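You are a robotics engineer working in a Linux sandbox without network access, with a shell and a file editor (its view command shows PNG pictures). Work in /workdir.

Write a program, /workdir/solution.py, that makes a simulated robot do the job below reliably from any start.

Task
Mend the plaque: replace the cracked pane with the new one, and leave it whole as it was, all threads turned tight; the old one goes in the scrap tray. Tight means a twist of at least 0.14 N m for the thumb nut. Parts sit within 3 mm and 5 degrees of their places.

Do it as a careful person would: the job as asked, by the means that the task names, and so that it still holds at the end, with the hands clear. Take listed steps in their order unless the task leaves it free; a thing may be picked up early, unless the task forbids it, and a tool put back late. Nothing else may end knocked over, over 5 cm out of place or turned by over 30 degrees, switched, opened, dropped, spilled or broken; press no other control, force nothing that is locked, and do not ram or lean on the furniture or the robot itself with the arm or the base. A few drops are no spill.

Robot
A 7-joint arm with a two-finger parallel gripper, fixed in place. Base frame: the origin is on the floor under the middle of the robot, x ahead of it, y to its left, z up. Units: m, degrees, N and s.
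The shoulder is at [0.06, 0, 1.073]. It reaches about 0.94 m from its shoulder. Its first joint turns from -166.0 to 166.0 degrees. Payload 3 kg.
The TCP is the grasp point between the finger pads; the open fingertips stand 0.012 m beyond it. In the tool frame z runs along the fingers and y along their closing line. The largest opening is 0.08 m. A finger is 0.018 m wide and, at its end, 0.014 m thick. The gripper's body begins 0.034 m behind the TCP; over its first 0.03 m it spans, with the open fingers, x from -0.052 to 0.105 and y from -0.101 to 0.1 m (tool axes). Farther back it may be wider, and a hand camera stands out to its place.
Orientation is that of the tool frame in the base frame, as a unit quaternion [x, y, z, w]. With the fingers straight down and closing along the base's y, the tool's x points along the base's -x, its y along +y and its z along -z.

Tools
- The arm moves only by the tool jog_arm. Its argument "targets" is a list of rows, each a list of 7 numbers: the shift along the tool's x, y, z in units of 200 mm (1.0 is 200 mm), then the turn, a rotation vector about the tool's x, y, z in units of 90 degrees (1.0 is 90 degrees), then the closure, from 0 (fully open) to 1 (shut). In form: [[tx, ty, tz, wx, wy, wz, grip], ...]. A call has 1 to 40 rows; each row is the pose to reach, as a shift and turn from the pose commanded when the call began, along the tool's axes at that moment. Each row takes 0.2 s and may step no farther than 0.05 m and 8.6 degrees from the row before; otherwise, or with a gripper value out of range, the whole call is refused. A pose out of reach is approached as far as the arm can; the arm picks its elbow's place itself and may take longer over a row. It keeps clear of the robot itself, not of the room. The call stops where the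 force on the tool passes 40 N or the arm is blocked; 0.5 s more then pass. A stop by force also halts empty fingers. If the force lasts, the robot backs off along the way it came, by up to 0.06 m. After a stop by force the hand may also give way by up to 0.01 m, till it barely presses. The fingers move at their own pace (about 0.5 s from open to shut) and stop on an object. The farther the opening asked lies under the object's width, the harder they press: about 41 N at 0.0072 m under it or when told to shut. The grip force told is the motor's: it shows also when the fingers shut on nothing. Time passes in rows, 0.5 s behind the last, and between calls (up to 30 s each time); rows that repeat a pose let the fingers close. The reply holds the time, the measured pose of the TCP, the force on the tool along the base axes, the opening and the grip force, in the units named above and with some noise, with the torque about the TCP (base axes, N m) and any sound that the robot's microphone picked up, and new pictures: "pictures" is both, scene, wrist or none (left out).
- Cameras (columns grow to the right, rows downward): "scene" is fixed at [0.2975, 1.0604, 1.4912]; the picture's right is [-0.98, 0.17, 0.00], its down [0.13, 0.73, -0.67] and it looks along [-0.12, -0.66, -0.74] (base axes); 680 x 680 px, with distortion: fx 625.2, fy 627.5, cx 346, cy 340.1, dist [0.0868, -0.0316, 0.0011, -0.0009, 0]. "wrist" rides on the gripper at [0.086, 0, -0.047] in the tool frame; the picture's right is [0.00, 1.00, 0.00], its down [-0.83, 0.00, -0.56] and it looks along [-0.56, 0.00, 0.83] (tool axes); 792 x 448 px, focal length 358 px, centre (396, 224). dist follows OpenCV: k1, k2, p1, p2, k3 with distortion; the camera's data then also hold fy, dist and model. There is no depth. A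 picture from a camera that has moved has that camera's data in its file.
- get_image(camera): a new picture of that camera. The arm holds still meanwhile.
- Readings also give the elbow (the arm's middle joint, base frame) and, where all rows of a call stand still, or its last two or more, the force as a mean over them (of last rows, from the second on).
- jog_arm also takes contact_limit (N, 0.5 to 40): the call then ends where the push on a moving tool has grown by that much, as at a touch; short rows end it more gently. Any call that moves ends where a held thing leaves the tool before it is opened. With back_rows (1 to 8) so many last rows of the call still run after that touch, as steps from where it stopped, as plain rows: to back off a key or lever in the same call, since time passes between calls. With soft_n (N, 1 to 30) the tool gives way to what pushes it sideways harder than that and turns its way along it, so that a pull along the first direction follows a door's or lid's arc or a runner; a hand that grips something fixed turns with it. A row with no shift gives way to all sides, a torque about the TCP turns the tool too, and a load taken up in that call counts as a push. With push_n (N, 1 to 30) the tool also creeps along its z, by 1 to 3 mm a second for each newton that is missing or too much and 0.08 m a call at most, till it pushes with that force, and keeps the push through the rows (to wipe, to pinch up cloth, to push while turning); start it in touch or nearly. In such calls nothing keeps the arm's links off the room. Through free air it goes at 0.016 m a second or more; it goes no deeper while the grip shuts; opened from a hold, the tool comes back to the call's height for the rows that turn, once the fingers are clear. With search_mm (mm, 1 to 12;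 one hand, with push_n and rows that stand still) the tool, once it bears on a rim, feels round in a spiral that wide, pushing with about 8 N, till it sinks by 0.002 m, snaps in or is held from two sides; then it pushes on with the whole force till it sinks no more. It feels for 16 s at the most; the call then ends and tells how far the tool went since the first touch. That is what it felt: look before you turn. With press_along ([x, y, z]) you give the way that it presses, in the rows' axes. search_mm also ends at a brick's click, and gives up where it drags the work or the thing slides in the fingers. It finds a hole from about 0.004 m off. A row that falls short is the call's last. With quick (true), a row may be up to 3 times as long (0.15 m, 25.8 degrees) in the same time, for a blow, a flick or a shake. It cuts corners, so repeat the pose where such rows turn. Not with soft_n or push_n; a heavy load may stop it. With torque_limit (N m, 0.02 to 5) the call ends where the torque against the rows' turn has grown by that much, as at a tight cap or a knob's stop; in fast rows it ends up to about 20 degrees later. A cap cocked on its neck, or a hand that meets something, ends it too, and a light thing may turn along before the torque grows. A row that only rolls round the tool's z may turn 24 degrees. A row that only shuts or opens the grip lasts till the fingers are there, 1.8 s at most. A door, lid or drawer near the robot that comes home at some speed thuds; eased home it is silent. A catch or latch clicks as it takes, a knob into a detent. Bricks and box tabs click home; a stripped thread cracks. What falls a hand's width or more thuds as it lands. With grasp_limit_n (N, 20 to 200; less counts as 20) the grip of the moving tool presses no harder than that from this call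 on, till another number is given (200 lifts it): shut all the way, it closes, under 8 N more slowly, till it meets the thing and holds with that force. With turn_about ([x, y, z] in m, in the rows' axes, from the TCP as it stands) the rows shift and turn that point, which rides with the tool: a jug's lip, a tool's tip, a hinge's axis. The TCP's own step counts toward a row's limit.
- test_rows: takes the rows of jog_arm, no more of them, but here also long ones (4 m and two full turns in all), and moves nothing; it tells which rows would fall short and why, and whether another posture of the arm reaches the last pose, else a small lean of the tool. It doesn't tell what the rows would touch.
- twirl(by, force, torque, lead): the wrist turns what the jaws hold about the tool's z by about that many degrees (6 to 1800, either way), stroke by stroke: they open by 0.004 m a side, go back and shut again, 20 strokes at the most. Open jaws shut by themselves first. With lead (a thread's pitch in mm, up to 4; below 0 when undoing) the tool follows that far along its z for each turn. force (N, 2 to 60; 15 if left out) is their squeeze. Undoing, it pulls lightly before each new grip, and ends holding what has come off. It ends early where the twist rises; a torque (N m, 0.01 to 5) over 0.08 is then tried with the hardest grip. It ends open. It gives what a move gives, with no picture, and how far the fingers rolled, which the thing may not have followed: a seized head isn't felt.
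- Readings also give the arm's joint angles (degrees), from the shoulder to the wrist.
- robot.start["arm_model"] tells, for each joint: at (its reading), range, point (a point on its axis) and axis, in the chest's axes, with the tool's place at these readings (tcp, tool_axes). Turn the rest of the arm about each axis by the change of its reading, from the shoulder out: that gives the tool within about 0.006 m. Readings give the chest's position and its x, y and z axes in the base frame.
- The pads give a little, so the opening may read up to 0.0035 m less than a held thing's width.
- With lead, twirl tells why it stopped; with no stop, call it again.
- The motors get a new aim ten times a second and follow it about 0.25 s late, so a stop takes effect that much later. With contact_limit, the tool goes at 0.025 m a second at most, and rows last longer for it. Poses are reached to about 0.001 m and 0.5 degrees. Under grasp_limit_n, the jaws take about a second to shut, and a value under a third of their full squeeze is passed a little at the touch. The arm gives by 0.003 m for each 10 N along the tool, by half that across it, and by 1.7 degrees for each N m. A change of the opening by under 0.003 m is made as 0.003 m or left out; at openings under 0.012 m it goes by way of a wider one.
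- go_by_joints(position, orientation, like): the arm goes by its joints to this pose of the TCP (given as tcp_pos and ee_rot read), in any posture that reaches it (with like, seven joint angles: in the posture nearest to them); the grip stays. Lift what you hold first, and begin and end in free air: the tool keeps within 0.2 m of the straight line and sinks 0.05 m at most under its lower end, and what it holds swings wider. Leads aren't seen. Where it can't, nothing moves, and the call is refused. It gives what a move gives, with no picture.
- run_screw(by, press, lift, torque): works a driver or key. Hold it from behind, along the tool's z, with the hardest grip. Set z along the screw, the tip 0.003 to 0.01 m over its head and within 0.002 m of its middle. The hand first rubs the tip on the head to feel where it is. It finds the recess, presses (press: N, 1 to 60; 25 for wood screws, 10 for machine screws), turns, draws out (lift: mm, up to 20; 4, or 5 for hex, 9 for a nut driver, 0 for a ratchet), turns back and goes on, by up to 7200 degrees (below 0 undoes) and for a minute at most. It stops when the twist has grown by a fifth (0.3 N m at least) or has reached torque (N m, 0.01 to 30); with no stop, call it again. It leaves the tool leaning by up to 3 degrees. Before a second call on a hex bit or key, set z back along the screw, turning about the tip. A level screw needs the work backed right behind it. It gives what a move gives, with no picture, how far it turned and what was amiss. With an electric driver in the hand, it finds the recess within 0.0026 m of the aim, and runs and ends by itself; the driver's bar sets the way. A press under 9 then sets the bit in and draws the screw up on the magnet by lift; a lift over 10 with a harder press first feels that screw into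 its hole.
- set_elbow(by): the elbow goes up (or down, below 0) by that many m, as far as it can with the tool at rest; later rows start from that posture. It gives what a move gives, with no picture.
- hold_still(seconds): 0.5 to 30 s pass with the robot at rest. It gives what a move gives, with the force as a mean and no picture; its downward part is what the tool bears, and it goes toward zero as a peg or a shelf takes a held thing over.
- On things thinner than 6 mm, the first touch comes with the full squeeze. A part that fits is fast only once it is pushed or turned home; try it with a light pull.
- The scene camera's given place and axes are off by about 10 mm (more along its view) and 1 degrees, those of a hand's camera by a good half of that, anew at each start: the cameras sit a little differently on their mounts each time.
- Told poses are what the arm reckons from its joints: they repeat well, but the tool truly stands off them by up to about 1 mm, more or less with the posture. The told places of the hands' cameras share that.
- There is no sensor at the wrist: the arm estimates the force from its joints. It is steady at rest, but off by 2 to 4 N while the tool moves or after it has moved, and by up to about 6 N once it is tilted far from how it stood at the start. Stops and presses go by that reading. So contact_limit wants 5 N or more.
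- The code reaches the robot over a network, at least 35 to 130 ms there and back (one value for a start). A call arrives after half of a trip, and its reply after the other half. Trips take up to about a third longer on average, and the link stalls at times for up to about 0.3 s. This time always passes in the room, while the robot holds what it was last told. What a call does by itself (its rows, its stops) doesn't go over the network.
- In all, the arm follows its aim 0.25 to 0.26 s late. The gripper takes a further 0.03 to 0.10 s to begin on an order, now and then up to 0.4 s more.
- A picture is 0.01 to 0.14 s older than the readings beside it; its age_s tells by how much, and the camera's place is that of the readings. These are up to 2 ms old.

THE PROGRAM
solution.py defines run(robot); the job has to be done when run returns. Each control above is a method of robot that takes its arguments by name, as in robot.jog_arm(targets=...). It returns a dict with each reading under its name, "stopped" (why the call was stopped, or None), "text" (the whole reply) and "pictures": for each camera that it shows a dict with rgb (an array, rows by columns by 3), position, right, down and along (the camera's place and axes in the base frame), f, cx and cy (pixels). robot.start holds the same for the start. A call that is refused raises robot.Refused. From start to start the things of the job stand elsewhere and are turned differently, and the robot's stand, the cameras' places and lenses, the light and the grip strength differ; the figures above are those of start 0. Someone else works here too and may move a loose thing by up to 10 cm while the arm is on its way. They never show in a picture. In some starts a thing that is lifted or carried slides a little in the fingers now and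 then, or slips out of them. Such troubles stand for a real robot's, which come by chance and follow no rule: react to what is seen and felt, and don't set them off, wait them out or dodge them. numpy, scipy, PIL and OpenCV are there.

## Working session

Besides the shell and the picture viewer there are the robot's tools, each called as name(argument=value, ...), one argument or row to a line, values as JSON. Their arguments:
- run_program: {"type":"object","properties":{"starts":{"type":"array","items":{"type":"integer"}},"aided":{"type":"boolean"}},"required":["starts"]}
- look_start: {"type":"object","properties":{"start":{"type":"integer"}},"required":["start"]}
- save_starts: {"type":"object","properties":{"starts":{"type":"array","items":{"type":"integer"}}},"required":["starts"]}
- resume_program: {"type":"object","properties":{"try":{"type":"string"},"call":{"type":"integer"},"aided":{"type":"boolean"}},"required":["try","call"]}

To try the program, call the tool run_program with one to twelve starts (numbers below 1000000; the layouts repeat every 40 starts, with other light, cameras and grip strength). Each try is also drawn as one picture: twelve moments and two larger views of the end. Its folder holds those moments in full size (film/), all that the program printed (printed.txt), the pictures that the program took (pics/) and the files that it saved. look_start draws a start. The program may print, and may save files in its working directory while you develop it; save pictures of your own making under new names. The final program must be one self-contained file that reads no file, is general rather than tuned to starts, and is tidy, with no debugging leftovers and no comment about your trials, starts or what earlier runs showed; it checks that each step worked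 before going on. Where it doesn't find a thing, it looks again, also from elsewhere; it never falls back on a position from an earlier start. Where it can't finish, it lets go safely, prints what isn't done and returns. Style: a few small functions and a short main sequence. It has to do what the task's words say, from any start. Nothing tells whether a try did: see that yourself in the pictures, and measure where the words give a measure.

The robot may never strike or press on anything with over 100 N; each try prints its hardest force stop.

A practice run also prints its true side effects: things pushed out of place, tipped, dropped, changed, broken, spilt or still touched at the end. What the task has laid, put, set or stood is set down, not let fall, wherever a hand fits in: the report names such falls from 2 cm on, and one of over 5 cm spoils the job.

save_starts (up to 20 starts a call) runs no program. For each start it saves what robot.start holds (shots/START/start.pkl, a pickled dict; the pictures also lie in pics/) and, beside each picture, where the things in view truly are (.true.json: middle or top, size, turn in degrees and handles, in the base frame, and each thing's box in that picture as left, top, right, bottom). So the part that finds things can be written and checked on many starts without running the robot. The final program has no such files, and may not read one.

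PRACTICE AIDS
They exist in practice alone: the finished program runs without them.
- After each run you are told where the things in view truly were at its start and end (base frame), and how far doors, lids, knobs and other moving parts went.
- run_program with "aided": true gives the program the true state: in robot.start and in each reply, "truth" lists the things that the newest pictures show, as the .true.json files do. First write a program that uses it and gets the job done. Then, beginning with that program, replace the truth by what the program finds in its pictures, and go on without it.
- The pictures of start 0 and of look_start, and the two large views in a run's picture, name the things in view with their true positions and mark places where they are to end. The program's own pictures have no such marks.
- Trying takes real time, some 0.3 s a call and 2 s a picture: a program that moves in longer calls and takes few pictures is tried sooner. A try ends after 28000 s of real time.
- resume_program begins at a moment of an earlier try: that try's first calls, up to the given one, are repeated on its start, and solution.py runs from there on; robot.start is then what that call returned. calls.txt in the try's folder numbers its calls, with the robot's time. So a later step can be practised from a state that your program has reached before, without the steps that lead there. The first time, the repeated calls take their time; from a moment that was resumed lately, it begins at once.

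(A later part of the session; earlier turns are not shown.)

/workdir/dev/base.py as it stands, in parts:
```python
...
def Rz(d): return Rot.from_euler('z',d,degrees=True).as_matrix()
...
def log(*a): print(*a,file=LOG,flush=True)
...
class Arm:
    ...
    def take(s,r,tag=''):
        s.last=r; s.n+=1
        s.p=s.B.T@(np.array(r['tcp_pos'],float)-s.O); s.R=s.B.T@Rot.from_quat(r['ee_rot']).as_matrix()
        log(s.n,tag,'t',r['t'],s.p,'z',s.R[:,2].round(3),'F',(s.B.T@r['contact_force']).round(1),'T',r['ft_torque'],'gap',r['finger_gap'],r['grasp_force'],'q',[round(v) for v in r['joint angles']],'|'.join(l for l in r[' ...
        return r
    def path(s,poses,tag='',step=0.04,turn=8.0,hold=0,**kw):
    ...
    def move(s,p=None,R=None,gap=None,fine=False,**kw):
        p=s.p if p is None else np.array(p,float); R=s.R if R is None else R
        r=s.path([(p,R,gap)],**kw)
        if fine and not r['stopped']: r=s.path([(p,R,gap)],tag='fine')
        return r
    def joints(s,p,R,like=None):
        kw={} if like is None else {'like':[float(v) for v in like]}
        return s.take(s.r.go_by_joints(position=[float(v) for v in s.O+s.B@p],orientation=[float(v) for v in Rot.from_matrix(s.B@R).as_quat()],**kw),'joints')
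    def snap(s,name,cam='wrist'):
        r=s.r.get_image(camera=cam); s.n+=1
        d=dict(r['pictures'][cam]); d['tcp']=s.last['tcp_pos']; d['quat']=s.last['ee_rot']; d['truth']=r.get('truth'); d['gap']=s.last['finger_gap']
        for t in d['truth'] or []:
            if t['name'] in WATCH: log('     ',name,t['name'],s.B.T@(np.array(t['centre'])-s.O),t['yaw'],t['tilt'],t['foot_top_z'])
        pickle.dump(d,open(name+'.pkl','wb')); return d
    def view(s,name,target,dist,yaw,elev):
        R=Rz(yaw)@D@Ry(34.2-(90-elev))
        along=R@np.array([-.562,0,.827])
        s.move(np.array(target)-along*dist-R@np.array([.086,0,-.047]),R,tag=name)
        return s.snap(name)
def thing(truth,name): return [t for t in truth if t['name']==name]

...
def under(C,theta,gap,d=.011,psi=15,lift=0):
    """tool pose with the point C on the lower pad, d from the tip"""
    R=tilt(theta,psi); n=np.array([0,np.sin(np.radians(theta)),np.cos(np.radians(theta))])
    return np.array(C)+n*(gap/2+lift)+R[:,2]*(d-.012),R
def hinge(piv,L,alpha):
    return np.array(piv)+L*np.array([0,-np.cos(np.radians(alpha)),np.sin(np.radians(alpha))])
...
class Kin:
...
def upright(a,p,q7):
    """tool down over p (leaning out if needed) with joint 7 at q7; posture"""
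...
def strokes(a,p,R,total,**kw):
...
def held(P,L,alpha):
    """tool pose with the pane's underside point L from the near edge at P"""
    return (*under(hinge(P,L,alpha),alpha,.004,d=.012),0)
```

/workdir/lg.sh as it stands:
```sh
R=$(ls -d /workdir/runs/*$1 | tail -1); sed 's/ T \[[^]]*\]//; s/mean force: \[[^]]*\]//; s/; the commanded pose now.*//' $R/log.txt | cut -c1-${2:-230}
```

```bash
cd /workdir; sh lg.sh "" 170 | grep "##" | sed 's/np.float64//g'
```

```text
## ((0.0), (34.0)) 283.2 [-0.201 -0.027  0.752] 0.0 along 0.072
## wait 285.8 [-0.201 -0.027  0.752] 0.0 along 0.072
## ((2.0), (31.571428571428573)) 286.6 [-0.201 -0.025  0.754] 2.0 along 0.0701
## wait 289.1 [-0.201 -0.025  0.754] 2.0 along 0.0701
## ((4.0), (29.142857142857142)) 289.9 [-0.201 -0.024  0.757] 4.3 along 0.0693
## wait 292.4 [-0.201 -0.024  0.756] 3.9 along 0.0693
## ((6.0), (26.714285714285715)) 293.2 [-0.201 -0.024  0.759] 6.2 along 0.0696
## wait 295.8 [-0.201 -0.024  0.759] 6.2 along 0.0696
## ((8.0), (24.285714285714285)) 296.5 [-0.201 -0.023  0.761] 8.5 along 0.0691
## wait 299.1 [-0.201 -0.023  0.761] 8.5 along 0.0691
## ((10.0), (21.857142857142858)) 299.8 [-0.201 -0.021  0.763] 10.2 along 0.0674
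## wait 302.4 [-0.201 -0.021  0.763] 10.2 along 0.0674
## ((12.0), (19.42857142857143)) 303.1 [-0.201 -0.02   0.765] 12.5 along 0.067
## wait 305.7 [-0.201 -0.02   0.765] 12.5 along 0.067
## ((14.0), (17.0)) 306.5 [-0.201 -0.018  0.767] 14.6 along 0.0656
## wait 309.0 [-0.201 -0.018  0.767] 14.6 along 0.0656
## (16, (17.0)) 309.8 [-0.201 -0.017  0.769] 16.6 along 0.0653
## wait 312.3 [-0.201 -0.017  0.769] 16.9 along 0.0654
## (18, (17.0)) 313.1 [-0.2   -0.004  0.752] 0.0 along 0.049
## wait 315.6 [-0.2   -0.004  0.752] 0.0 along 0.049
## (20, (17.0)) 316.4 [-0.2   -0.004  0.752] 0.0 along 0.049
## wait 318.9 [-0.2   -0.004  0.752] 0.0 along 0.049
## (22, (17.0)) 319.7 [-0.2   -0.004  0.752] 0.0 along 0.049
## wait 322.3 [-0.2   -0.004  0.752] 0.0 along 0.049
## (24, (17.0)) 323.0 [-0.2   -0.004  0.752] 0.0 along 0.049
## wait 325.6 [-0.2   -0.004  0.752] 0.0 along 0.049
## (26, (17.0)) 326.3 [-0.2   -0.004  0.752] 0.0 along 0.049
## wait 329.0 [-0.2   -0.004  0.752] 0.0 along 0.049
```

```bash
cd /workdir; cat > dev/e5.py <<'E'
def pg(delta): return (.0035+.0143*np.sin(np.radians(delta)))/np.cos(np.radians(delta))
def run(robot):
    B=Rz(-90)
    a=Arm(robot,B@[-.04,.66,0],B); a.K=Kin(robot.start); a.n=86
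    def tr(tag):
        t=thing(a.last['truth'],'new pane')[0]; c=a.B.T@(np.array(t['centre'])-a.O)
        al=np.arcsin((t['foot_top_z'][1]-t['foot_top_z'][0]-.004)/.175)
        log('##',tag,c,t['yaw'],np.degrees(al).round(1),'edge-tcp',round(c[1]-.0875*np.cos(al)-a.p[1],4),a.last['finger_gap'],a.last['grasp_force'],(a.B.T@a.last['contact_force']).round(1),a.last['stopped'])
    piv=[-.201,.045,.75];L=.1595;g=.026
    a.move(*under(hinge(piv,L,0),28,pg(28),d=.012),contact_limit=8); tr('at')
    a.move(gap=0,hold=2); tr('shut')
    for al,th in zip(np.linspace(3,16,4),np.linspace(26,16,4)):
        a.move(*under(hinge(piv,L,al),th,pg(th-al),d=.012),step=.005); tr(f'{al:.0f} {th:.0f}')
    a.move(a.p+[0,0,.035],step=.01); tr('up')
    a.path([held([0,.0695,.78],.157,18)]); a.snap('j'); tr('over')
    a.path([held([0,.0695,.7645],.157,17)],step=.003); tr('touch')
    piv=[0,.0695,.7645];L=.157
    for al,th in ((15,22),(13,28),(10,32),(7,35),(4,37),(1,39)):
        a.move(*under(hinge(piv,L,al),th,pg(th-al),d=.012),step=.004,turn=3,contact_limit=12); tr(f'{al:.0f} {th:.0f}')
    a.snap('k')
    a.move(gap=.03); tr('open')
    a.move(a.p-a.R[:,2]*.025,step=.005); tr('back')
    a.move(a.p+[0,0,.1])
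    R,q=upright(a,np.array([0,-.05,.87]),20)
    a.joints(np.array([0,-.05,.87]),R,q)
    a.view('p',[0,0,.76],.2,0,70)
E
cat dev/base.py dev/e5.py > solution.py
```

```text
(no output)
```

resume_program(
  try="011_start5",
  call=86,
  aided=true,
)

```text
start 5: the program ran to its end; ended at 312 s after 23 calls; force stops 0; side effects: none; picture: runs/013_start5/film.png
truly, at the start (base frame, m): new pane middle [0.66, 0.24, 0.752], turned -90.0 degrees; thumb nut middle [0.59, 0.088, 0.765], turned -90.0 degrees; thumb nut middle [0.59, -0.008, 0.765], turned -90.0 degrees; thumb nut middle [0.729, 0.04, 0.765], turned -90.0 degrees; cracked pane middle [0.66, 0.04, 0.756], turned -90.0 degrees; scrap top [0.669, -0.212, 0.724], turned -85.0 degrees; scrap tray middle [0.669, -0.212, 0.733], turned -85.0 degrees; arched plaque middle [0.66, 0.04, 0.742], turned -90.0 degrees
truly, at the end (base frame, m): new pane middle [0.661, 0.041, 0.756], turned -90.0 degrees; thumb nut middle [0.66, -0.078, 0.727], turned 3.0 degrees; thumb nut middle [0.6, -0.077, 0.727], turned 20.0 degrees; thumb nut middle [0.721, -0.077, 0.727], turned 20.0 degrees; cracked pane middle [0.688, -0.214, 0.726], turned -85.0 degrees; scrap top [0.672, -0.211, 0.724], turned -85.0 degrees; arched plaque middle [0.661, 0.04, 0.742], turned -90.0 degrees; scrap tray middle [0.672, -0.211, 0.733], turned -85.0 degrees; large picture frame middle [0.955, -0.1, 0.727], turned 93.0 degrees; grey frame glass middle [0.955, -0.1, 0.727], turned 93.0 degrees; spotted backing board middle [0.955, -0.1, 0.724], turned 93.0 degrees; silver pickup picture middle [0.965, 0.224, 0.72], its own corners [[0.846, 0.332, 0.72], [0.829, 0.138, 0.72], [1.084, 0.116, 0.72], [1.101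, 0.31, 0.72]], 100% lying open; purple brochure page middle [0.985, 0.212, 0.72], its own corners [[0.836, 0.118, 0.72], [1.125, 0.106, 0.72], [1.134, 0.306, 0.72], [0.845, 0.318, 0.721]], 100% lying open; black pickup picture middle [0.996, 0.207, 0.721], its own corners [[0.848, 0.102, 0.72], [1.144, 0.102, 0.72], [1.144, 0.312, 0.72], [0.847, 0.312, 0.721]], 100% lying open
```

```bash
cd /workdir; sh lg.sh "" 170 | grep "##" | sed 's/np.float64//g'; sh lg.sh | tail -5 | head -2
```

```text
## at [-0.201 -0.027  0.752] -90.0 0.0 edge-tcp -0.0027 0.0257 0.1 [-0.9 -1.9 -1. ] None
## shut [-0.201 -0.026  0.753] -90.0 0.7 edge-tcp -0.0017 0.0095 44.3 [-0.  -2.8  3. ] None
## 3 26 [-0.201 -0.026  0.756] -90.0 4.3 edge-tcp -0.0011 0.0081 44.0 [ 0.1 -2.1  3. ] None
## 7 23 [-0.201 -0.025  0.761] -90.0 8.2 edge-tcp 0.0001 0.0062 44.0 [-0.3  0.1  1.4] None
## 12 19 [-0.201 -0.024  0.767] -90.0 12.9 edge-tcp 0.001 0.0043 43.6 [-0.  -1.   0.5] None
## 16 16 [-0.201 -0.024  0.771] -90.0 15.9 edge-tcp -0.0003 0.0035 44.9 [-0.5 -1.4 -2.4] None
## up [-0.2   -0.024  0.807] -90.0 16.3 edge-tcp -0.0002 0.0035 43.7 [ 0.3 -2.4 -4.6] None
## over [0.    0.004 0.804] -90.0 18.3 edge-tcp 0.0001 0.0035 43.7 [-3.4 -2.6 -2.8] None
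## touch [0.    0.004 0.787] -90.0 17.3 edge-tcp 0.0005 0.0035 44.3 [-1.9 -1.6 -1. ] None
## 15 22 [-0.001  0.003  0.781] -90.0 19.0 edge-tcp 0.0014 0.0038 44.1 [-0.7 -0.8  2. ] None
## 13 28 [-0.001  0.002  0.778] -90.0 16.9 edge-tcp 0.0 0.0051 44.3 [-0.2 -1.6  3.7] None
## 10 32 [-0.001  0.002  0.774] -90.0 14.2 edge-tcp -0.0002 0.0067 44.2 [-0.3 -1.4  3.5] None
## 7 35 [-0.001  0.001  0.77 ] -90.0 11.2 edge-tcp -0.0018 0.0078 44.0 [-0.8 -3.4  4.8] None
## 4 37 [-0.001  0.001  0.766] -90.0 9.5 edge-tcp -0.0022 0.0086 44.5 [-0.7 -8.   3.7] None
## 1 39 [-0.001  0.002  0.762] -90.0 6.9 edge-tcp -0.0023 0.0097 44.0 [ 0.1 -7.7  5.2] None
## open [0.    0.002 0.756] -90.0 0.3 edge-tcp -0.0029 0.03 0.6 [-0.5 -4.4 -1.7] None
## back [-0.001  0.001  0.756] -90.0 0.0 edge-tcp 0.0148 0.0297 0.1 [-1.1 -1.1 -1.9] None
107 joints t 310.3 [ 0.0007 -0.0501  0.8698] z [ 0.     0.002 -1.   ] F [ 1.5 -1.2  0.6] gap 0.0297 0.1 q [3, 18, 1, 127, -1, 34, 20] 
108 p t 311.6 [-0.0009  0.0042  0.8812] z [-0.001 -0.25  -0.968] F [ 0.5 -1.8  1.5] gap 0.0297 0.2 q [0, 31, 4, 102, -1, 62, 4] 
```

```bash
cd /workdir; cat > dev/e6.py <<'E'
def run(robot):
    B=Rz(-90)
    a=Arm(robot,B@[-.04,.66,0],B); a.K=Kin(robot.start); a.n=109
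    def tr(tag):
        cs=[(a.B.T@(np.array(t['centre'])-a.O),t) for t in thing(a.last['truth'],'thumb nut')]
        c,t=min(cs,key=lambda x:np.linalg.norm(x[0]-a.p))
        pl=a.B.T@(np.array(thing(a.last['truth'],'arched plaque')[0]['centre'])-a.O)
        log('##',tag,c,t['yaw'],t['tilt'],'pl',pl[:2],'tcp',a.B.T@(a.last['tcp_pos']-a.O),a.last['finger_gap'],(a.B.T@a.last['contact_force']).round(1),a.last['ft_torque'][2],a.last['stopped'],a.last.get('fingers rolled',''))
    for n,park,off in (((.048,-.0695),(.117,-.06),0),((-.048,-.0695),(.118,0),.0015),((0,.0705),(.117,.061),.003)):
        p=np.array([*park,.7345])
        a.move(p+[0,0,.05],Rz(90)@D,gap=.036); a.move(p,step=.01); a.move(gap=.016); tr('grip')
        a.move(p+[0,0,.055],step=.015)
        p=np.array([n[0]+off,n[1],.779]); R,q=upright(a,p,-170)
        a.move(p+[0,0,.008],R); tr('over')
        a.move(p-[0,0,.006],step=.002,contact_limit=5); tr('touch')
        p[2]=a.p[2]
        a.path([(p,R@Rz(k*20),None) for k in range(13)],turn=24,push_n=5); tr('start')
        p[2]=a.p[2]
        a.move(gap=.028); a.path([(p,R@Rz(k*20),None) for k in range(12,-1,-1)],turn=24); tr('back')
        p,R=strokes(a,p,R,720); tr('720')
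        p,R=strokes(a,p,R,960); tr('1920')
        for k in range(2):
            r=a.take(robot.twirl(by=900,force=20,lead=1.0,torque=.2),'twirl'); tr('twirl'); log('##',r['text'].split('chest axes')[1])
            if r['stopped']: break
        a.move(a.p+[0,0,.04],gap=.036)
E
cat dev/base.py dev/e6.py > solution.py
```

```text
(no output)
```

resume_program(
  try="013_start5",
  call=109,
  aided=true,
)

```text
start 5: the program ran to its end; ended at 758 s after 58 calls; force stops 0; side effects: none; picture: runs/014_start5/film.png
truly, at the start (base frame, m): new pane middle [0.66, 0.24, 0.752], turned -90.0 degrees; thumb nut middle [0.59, 0.088, 0.765], turned -90.0 degrees; thumb nut middle [0.59, -0.008, 0.765], turned -90.0 degrees; thumb nut middle [0.729, 0.04, 0.765], turned -90.0 degrees; cracked pane middle [0.66, 0.04, 0.756], turned -90.0 degrees; scrap top [0.669, -0.212, 0.724], turned -85.0 degrees; scrap tray middle [0.669, -0.212, 0.733], turned -85.0 degrees; arched plaque middle [0.66, 0.04, 0.742], turned -90.0 degrees
truly, at the end (base frame, m): new pane middle [0.66, 0.039, 0.756], turned -90.0 degrees; thumb nut middle [0.591, 0.088, 0.765], turned 115.0 degrees; thumb nut middle [0.729, 0.039, 0.766], turned -98.0 degrees; cracked pane middle [0.688, -0.214, 0.726], turned -85.0 degrees; arched plaque middle [0.66, 0.04, 0.742], turned -91.0 degrees; scrap tray middle [0.672, -0.211, 0.733], turned -85.0 degrees; large picture frame middle [0.955, -0.1, 0.727], turned 93.0 degrees; grey frame glass middle [0.955, -0.1, 0.727], turned 93.0 degrees; spotted backing board middle [0.955, -0.1, 0.724], turned 93.0 degrees; silver pickup picture middle [0.965, 0.224, 0.72], its own corners [[0.846, 0.332, 0.72], [0.829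, 0.138, 0.72], [1.084, 0.116, 0.72], [1.101, 0.31, 0.72]], 100% lying open; purple brochure page middle [0.985, 0.212, 0.72], its own corners [[0.836, 0.118, 0.72], [1.125, 0.106, 0.72], [1.134, 0.306, 0.72], [0.845, 0.318, 0.721]], 100% lying open; black pickup picture middle [0.996, 0.207, 0.721], its own corners [[0.848, 0.102, 0.72], [1.144, 0.102, 0.72], [1.144, 0.312, 0.72], [0.847, 0.312, 0.721]], 100% lying open
```

```bash
cd /workdir; sh lg.sh "" 300 | grep -e "##" -e twirl| grep -v "## :" | sed 's/np.float64//g'
```

```text
## grip [ 0.117 -0.061  0.728] 21.0 0 pl [0.    0.001] tcp [ 0.117  -0.0612  0.7345] 0.0213 [-0.5 -2.2  1.3] 0.1 None 
## over [ 0.049 -0.072  0.78 ] 100.0 0 pl [0.    0.001] tcp [ 0.0478 -0.0703  0.7871] 0.0213 [-0.1 -1.4  0.9] 0.05 None 
## touch [ 0.048 -0.071  0.772] 100.0 0 pl [ 0.001 -0.001] tcp [ 0.0473 -0.0693  0.7787] 0.0213 [-0.7  1.1  0.8] 0.02 stopped in row 7: the force on the tool changed by as much as was asked
## start [ 0.049 -0.071  0.771] -139.0 0 pl [ 0.001 -0.001] tcp [ 0.0464 -0.0711  0.7771] 0.0213 [-3.1 -4.6  3.2] 0.11 None 
## back [ 0.049 -0.071  0.771] -138.0 0 pl [ 0.001 -0.001] tcp [ 0.0503 -0.0689  0.7765] 0.0284 [-0.8 -2.   0. ] 0.03 None 
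## 720 [ 0.049 -0.07   0.769] -115.0 0 pl [ 0.001 -0.   ] tcp [ 0.0496 -0.0687  0.7743] 0.0278 [-1.6 -1.2  0.8] -0.05 None 
## 1920 [ 0.049 -0.07   0.766] 30.0 0 pl [ 0.001 -0.   ] tcp [ 0.0497 -0.069   0.7714] 0.0278 [-0.3  0.  -0.3] 0.07 None 
127 twirl t 393.2 [ 0.0469 -0.0707  0.7706] z [ 0.004  0.003 -1.   ] F [-0.8 -1.5  0.5] gap 0.0348 0.0 q [11, 30, -10, 129, 14, 21, 42] |fingers rolled: 291.0|strokes: 3|stopped: the twist at the wrist rose to the torque asked for
## twirl [ 0.048 -0.071  0.765] 132.0 0 pl [ 0. -0.] tcp [ 0.0469 -0.0707  0.7706] 0.0348 [-0.8 -1.5  0.5] 0.02 the twist at the wrist rose to the torque asked for 291.0
## grip [ 0.118 -0.     0.728] 3.0 0 pl [ 0. -0.] tcp [ 0.1177 -0.0002  0.7342] 0.0213 [-0.6 -1.2  0.5] 0.0 None 
## over [-0.045 -0.071  0.78 ] 92.0 0 pl [ 0. -0.] tcp [-0.0468 -0.0698  0.7871] 0.0213 [ 1.  -1.1 -1.7] 0.1 None 
## touch [-0.045 -0.07   0.772] 92.0 0 pl [ 0. -0.] tcp [-0.0468 -0.0693  0.7789] 0.0213 [-0.5 -2.3  1.4] 0.0 stopped in row 7: the force on the tool changed by as much as was asked
## start [-0.047 -0.07   0.771] -148.0 0 pl [ 0.001 -0.   ] tcp [-0.0495 -0.0712  0.777 ] 0.0213 [-4.7 -6.7  6.7] -0.01 None 
## back [-0.047 -0.071  0.771] -34.0 0 pl [ 0.001 -0.001] tcp [-0.0455 -0.068   0.7758] 0.0286 [-3.1 -1.2  1.6] -0.02 None 
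## 720 [-0.047 -0.07   0.771] 88.0 0 pl [ 0.001 -0.   ] tcp [-0.0458 -0.0685  0.774 ] 0.0281 [-6.3 -1.2 -1.9] -0.01 None 
## 1920 [-0.047 -0.07   0.769] 90.0 0 pl [ 0.001 -0.   ] tcp [-0.0458 -0.0684  0.7709] 0.0281 [-6.3 -1.4  0.5] -0.03 None 
146 twirl t 511.7 [-0.0486 -0.071   0.7702] z [ 0.003 -0.003 -1.   ] F [-0.1 -1.8 -0.8] gap 0.0348 0.1 q [3, 30, 6, 128, -8, 22, -13] |fingers rolled: 900.0|strokes: 6
## twirl [-0.047 -0.071  0.767] -89.0 0 pl [ 0.001 -0.001] tcp [-0.0486 -0.071   0.7702] 0.0348 [-0.1 -1.8 -0.8] 0.04 None 900.0
147 twirl t 582.2 [-0.0487 -0.071   0.7704] z [ 0.004 -0.011 -1.   ] F [-0.  -0.8 -0.3] gap 0.0799 0.1 q [4, 30, 4, 128, -6, 23, -9] |fingers rolled: 524.0|strokes: 7|stopped: the twist at the wrist rose to the torque asked for
## twirl [-0.048 -0.07   0.765] 115.0 0 pl [ 0.001 -0.   ] tcp [-0.0487 -0.071   0.7704] 0.0799 [-0.  -0.8 -0.3] 0.07 the twist at the wrist rose to the torque asked for 524.0
## grip [0.117 0.061 0.728] 20.0 0 pl [ 0.001 -0.   ] tcp [0.1166 0.0613 0.7343] 0.0213 [ 0.3 -1.2  0.5] 0.06 None 
## over [0.003 0.07  0.78 ] 103.0 1 pl [ 0.001 -0.   ] tcp [0.0018 0.0706 0.787 ] 0.0213 [ 1.5 -1.6 -0.9] -0.07 None 
## touch [0.002 0.069 0.772] 103.0 0 pl [ 0. -0.] tcp [0.0001 0.0705 0.7789] 0.0213 [-2.4 -1.4  1.6] 0.06 stopped in row 7: the force on the tool changed by as much as was asked
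## start [0.002 0.07  0.771] -135.0 0 pl [0.001 0.001] tcp [-0.0005  0.0691  0.777 ] 0.0213 [-9.8 -7.8  5.2] -0.15 None 
## back [0.002 0.069 0.773] 28.0 1 pl [ 0.001 -0.   ] tcp [0.0048 0.0728 0.777 ] 0.0292 [-7.7  0.2  1.7] 0.0 None 
## 720 [0.002 0.069 0.773] -20.0 1 pl [ 0.001 -0.   ] tcp [0.0037 0.0716 0.7745] 0.0294 [-8.8 -0.7  1.6] 0.06 None 
## 1920 [0.002 0.069 0.772] -106.0 1 pl [ 0.001 -0.   ] tcp [0.004  0.0716 0.7726] 0.0292 [-9.  -2.8  5. ] 0.04 None 
165 twirl t 695.5 [0.0002 0.0695 0.7706] z [ 0.013 -0.002 -1.   ] F [-0.6 -1.8 -0.6] gap 0.0356 0.1 q [0, 46, 4, 97, -6, 38, -15] |fingers rolled: 900.0|strokes: 6
## twirl [0.001 0.07  0.768] 80.0 0 pl [0.    0.001] tcp [0.0002 0.0695 0.7706] 0.0356 [-0.6 -1.8 -0.6] 0.0 None 900.0
166 twirl t 757.1 [0.     0.0683 0.7708] z [ 0.019  0.008 -1.   ] F [ 0.9 -1.5  0.7] gap 0.0348 0.0 q [0, 46, 4, 97, -6, 37, -14] |fingers rolled: 900.0|strokes: 7
## twirl [0.001 0.069 0.766] -98.0 0 pl [ 0. -0.] tcp [0.     0.0683 0.7708] 0.0348 [ 0.9 -1.5  0.7] 0.03 None 900.0
```

```bash
cd /workdir && ls . dev runs && cat dev/base.py
```

```text
.:
dev
lg.sh
mont.py
pics
runs
shots
show.py
solution.py
start0

dev:
base.py
e1.py
e2.py
e3.py
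e4.py
e5.py
e6.py
geo.py
kin.py
m.py
t.py

runs:
003_start0
004_start0
005_start0
006_start14
006_start5
007_start14
007_start5
008_start5
009_start5
010_start5
011_start5
012_start5
013_start5
014_start5
import numpy as np, cv2, pickle
from scipy.spatial.transform import Rotation as Rot
np.set_printoptions(precision=4,suppress=True,linewidth=150)
def Rz(d): return Rot.from_euler('z',d,degrees=True).as_matrix()
def Rx(d): return Rot.from_euler('x',d,degrees=True).as_matrix()
def Ry(d): return Rot.from_euler('y',d,degrees=True).as_matrix()
D=Rz(180)@np.array([[0,1,0],[1,0,0],[0,0,-1.]]).T   # camera on the near side
LOG=open('log.txt','w')
def log(*a): print(*a,file=LOG,flush=True)
SKIP=('t:','tcp_pos','ee_rot','contact_force','ft_torque','finger_gap','grasp_force','joint angles','elbow','chest','joints allow')
class Arm:
    def __init__(s,robot,O,B):
        s.r=robot; s.O=O; s.B=B; s.grip=1-robot.start['finger_gap']/0.08; s.n=-1; s.take(robot.start,'start')
        if robot.start['grasp_force']>5: s.grip=1
    def take(s,r,tag=''):
        s.last=r; s.n+=1
        s.p=s.B.T@(np.array(r['tcp_pos'],float)-s.O); s.R=s.B.T@Rot.from_quat(r['ee_rot']).as_matrix()
        log(s.n,tag,'t',r['t'],s.p,'z',s.R[:,2].round(3),'F',(s.B.T@r['contact_force']).round(1),'T',r['ft_torque'],'gap',r['finger_gap'],r['grasp_force'],'q',[round(v) for v in r['joint angles']],'|'.join(l for l in r['text'].split('\n') if not l.startswith(SKIP)))
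        return r
    def path(s,poses,tag='',step=0.04,turn=8.0,hold=0,**kw):
        rows=[];p0,R0=s.p,s.R
        for p,R,gap in poses:
            if gap is not None: s.grip=1-gap/0.08
            rv=Rot.from_matrix(R0.T@R).as_rotvec(degrees=True)
            n=max(1,int(np.ceil(max(np.linalg.norm(p-p0)/step,np.linalg.norm(rv)/turn))))
            rows+=[(p0+(p-p0)*k/n,R0@Rot.from_rotvec(rv*k/n,degrees=True).as_matrix(),s.grip) for k in range(1,n+1)]
            p0,R0=p,R
        rows+=[rows[-1]]*hold
        p0,R0=s.p,s.R
        for i in range(0,len(rows),40):
            part=rows[i:i+40]
            T=[[float(v) for v in (*(R0.T@(p-p0)/.2),*(Rot.from_matrix(R0.T@R).as_rotvec(degrees=True)/90),min(1,max(0,g)))] for p,R,g in part]
            r=s.take(s.r.jog_arm(targets=T,**kw),tag)
            if 'out of reach' in r['text'] or (r['stopped'] and not ('contact_limit' in kw or 'torque_limit' in kw or 'push_n' in kw)): raise RuntimeError(r['text'][-300:])
            if r['stopped'] or 'push_n' in kw or 'soft_n' in kw: break
            p0,R0,_=part[-1]; s.p,s.R=p0,R0
        return r
    def move(s,p=None,R=None,gap=None,fine=False,**kw):
        p=s.p if p is None else np.array(p,float); R=s.R if R is None else R
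        r=s.path([(p,R,gap)],**kw)
        if fine and not r['stopped']: r=s.path([(p,R,gap)],tag='fine')
        return r
    def joints(s,p,R,like=None):
        kw={} if like is None else {'like':[float(v) for v in like]}
        return s.take(s.r.go_by_joints(position=[float(v) for v in s.O+s.B@p],orientation=[float(v) for v in Rot.from_matrix(s.B@R).as_quat()],**kw),'joints')
    def snap(s,name,cam='wrist'):
        r=s.r.get_image(camera=cam); s.n+=1
        d=dict(r['pictures'][cam]); d['tcp']=s.last['tcp_pos']; d['quat']=s.last['ee_rot']; d['truth']=r.get('truth'); d['gap']=s.last['finger_gap']
        for t in d['truth'] or []:
            if t['name'] in WATCH: log('     ',name,t['name'],s.B.T@(np.array(t['centre'])-s.O),t['yaw'],t['tilt'],t['foot_top_z'])
        pickle.dump(d,open(name+'.pkl','wb')); return d
    def view(s,name,target,dist,yaw,elev):
        R=Rz(yaw)@D@Ry(34.2-(90-elev))
        along=R@np.array([-.562,0,.827])
        s.move(np.array(target)-along*dist-R@np.array([.086,0,-.047]),R,tag=name)
        return s.snap(name)
def thing(truth,name): return [t for t in truth if t['name']==name]

WATCH=['thumb nut']
def tilt(theta,psi=15):
    z=np.array([0,np.cos(np.radians(theta)),-np.sin(np.radians(theta))]);x=np.array([1,0,0.]);return np.c_[x,np.cross(z,x),z]@Ry(psi)
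def frame(robot):
    t=thing(robot.start['truth'],'cracked pane')[0]
    B=Rz(t['yaw']); return B@((B.T@(np.array(t['centre'])*[1,1,0])).round(2)),B
def under(C,theta,gap,d=.011,psi=15,lift=0):
    """tool pose with the point C on the lower pad, d from the tip"""
    R=tilt(theta,psi); n=np.array([0,np.sin(np.radians(theta)),np.cos(np.radians(theta))])
    return np.array(C)+n*(gap/2+lift)+R[:,2]*(d-.012),R
def hinge(piv,L,alpha):
    return np.array(piv)+L*np.array([0,-np.cos(np.radians(alpha)),np.sin(np.radians(alpha))])
def stroke(a,p,R,deg,dz,back=True,**kw):
    n=int(np.ceil(abs(deg)/23.9)); p2=p+[0,0,dz]; R2=R@Rz(deg)
    P=[(p,R,.017)]+[(p,R@Rz(deg*k/n),None) for k in range(1,n+1)]+[(p,R2,None)]
    if back: P+=[(p,R2,.028),(p2,R2,None)]+[(p2,R@Rz(deg*k/n),None) for k in range(n-1,-1,-1)]
    return a.path(P,turn=24,tag='stroke',**kw)
class Kin:
    def __init__(s,st):
        m=st['arm_model']; s.at=np.array(m['at']); s.lim=np.array(m['range']); c=np.array(st['chest position'])
        s.pt=np.array(m['point'])+c; s.ax=np.array(m['axis']); s.ax/=np.linalg.norm(s.ax,axis=1)[:,None]; s.tcp=np.array(m['tcp'])+c
        s.R0=Rot.from_matrix(np.array(m['tool_axes']).T).as_matrix()
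    def fk(s,q):
        Rs=Rot.from_rotvec(s.ax*np.radians(q-s.at)[:,None]).as_matrix()
        R=np.eye(3);t=np.zeros(3);P=[];A=[]
        for i in range(7):
            P.append(R@s.pt[i]+t);A.append(R@s.ax[i])
            t=t+R@(s.pt[i]-Rs[i]@s.pt[i]);R=R@Rs[i]
        return R@s.tcp+t,R@s.R0,np.array(P),np.array(A)
    def ik(s,p,R,q,n=60,centre=0.0):
        q=np.array(q,float)
        mid=s.lim.mean(1);half=(s.lim[:,1]-s.lim[:,0])/2
        for k in range(n):
            p1,R1,P,A=s.fk(q)
            e=np.r_[p-p1,.3*Rot.from_matrix(R@R1.T).as_rotvec()]
            if np.linalg.norm(e)<1e-4 and (not centre or k>n*.7): break
            J=np.vstack([np.cross(A,p1-P).T,.3*A.T])
            Ji=J.T@np.linalg.inv(J@J.T+1e-4*np.eye(6))
            dq=np.degrees(Ji@e)
            if centre and k<n*.7:
                g=np.exp(-(q-s.lim[:,0])/15)-np.exp(-(s.lim[:,1]-q)/15)
                dq+=(np.eye(7)-Ji@J)@g*centre
            dq*=min(1,20/np.abs(dq).max())
            q=np.clip(q+dq,s.lim[:,0],s.lim[:,1])
        return q,np.linalg.norm(e)
    def margin(s,q): return np.minimum(q-s.lim[:,0],s.lim[:,1]-q).min()

def upright(a,p,q7):
    """tool down over p (leaning out if needed) with joint 7 at q7; posture"""
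    K=a.K; w=a.O+a.B@p; d=w-K.pt[0]; r=np.hypot(*d[:2]); az=np.degrees(np.arctan2(d[1],d[0]))
    for lean in np.arange(0,30,.25):
        l=np.radians(lean)
        if np.hypot(r-.207*np.sin(l)-.088*np.cos(l),d[2]+.207*np.cos(l)-.088*np.sin(l))<.713: break
    R=Rz(az)@Ry(-lean)@Rz(-90)@D
    q,e=K.ik(w,R,[az,35,0,100,0,45,0])
    R=R@Rz(q7-q[6]); q[6]=q7
    log('upright',r,lean,q,e)
    return a.B.T@R,q
def strokes(a,p,R,total,**kw):
    sg=np.sign(total); done=0
    while done<abs(total):
        q7=a.last['joint angles'][6]
        room=(119-q7 if sg>0 else q7+209)-25
        deg=sg*min(270,room//30*30,abs(total)-done)
        back=np.round((-45-sg*125-q7)/30)*30
        n=int(np.ceil(abs(deg)/23.9)); m=int(np.ceil(abs(deg-back)/23.9)); p2=p-[0,0,deg/360e3]; done+=abs(deg)
        P=[(p,R,.017)]+[(p+(p2-p)*k/n,R@Rz(deg*k/n),None) for k in range(1,n+1)]+[(p2,R@Rz(deg),None),(p2,R@Rz(deg),.028)]
        P+=[(p2,R@Rz(deg+(back-deg)*k/m),None) for k in range(1,m+1)]
        try: a.path(P,turn=24,tag=f'stroke{deg}',**kw)
        except a.r.Refused as e:
            log('refused',e); a.n+=1
            a.path([(p,R_,g) for _,R_,g in P]+[P[-1]],turn=24,tag=f'stroke{deg}',**kw)
        p=p2;R=R@Rz(back)
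    return p,R
def held(P,L,alpha):
    """tool pose with the pane's underside point L from the near edge at P"""
    return (*under(hinge(P,L,alpha),alpha,.004,d=.012),0)
```

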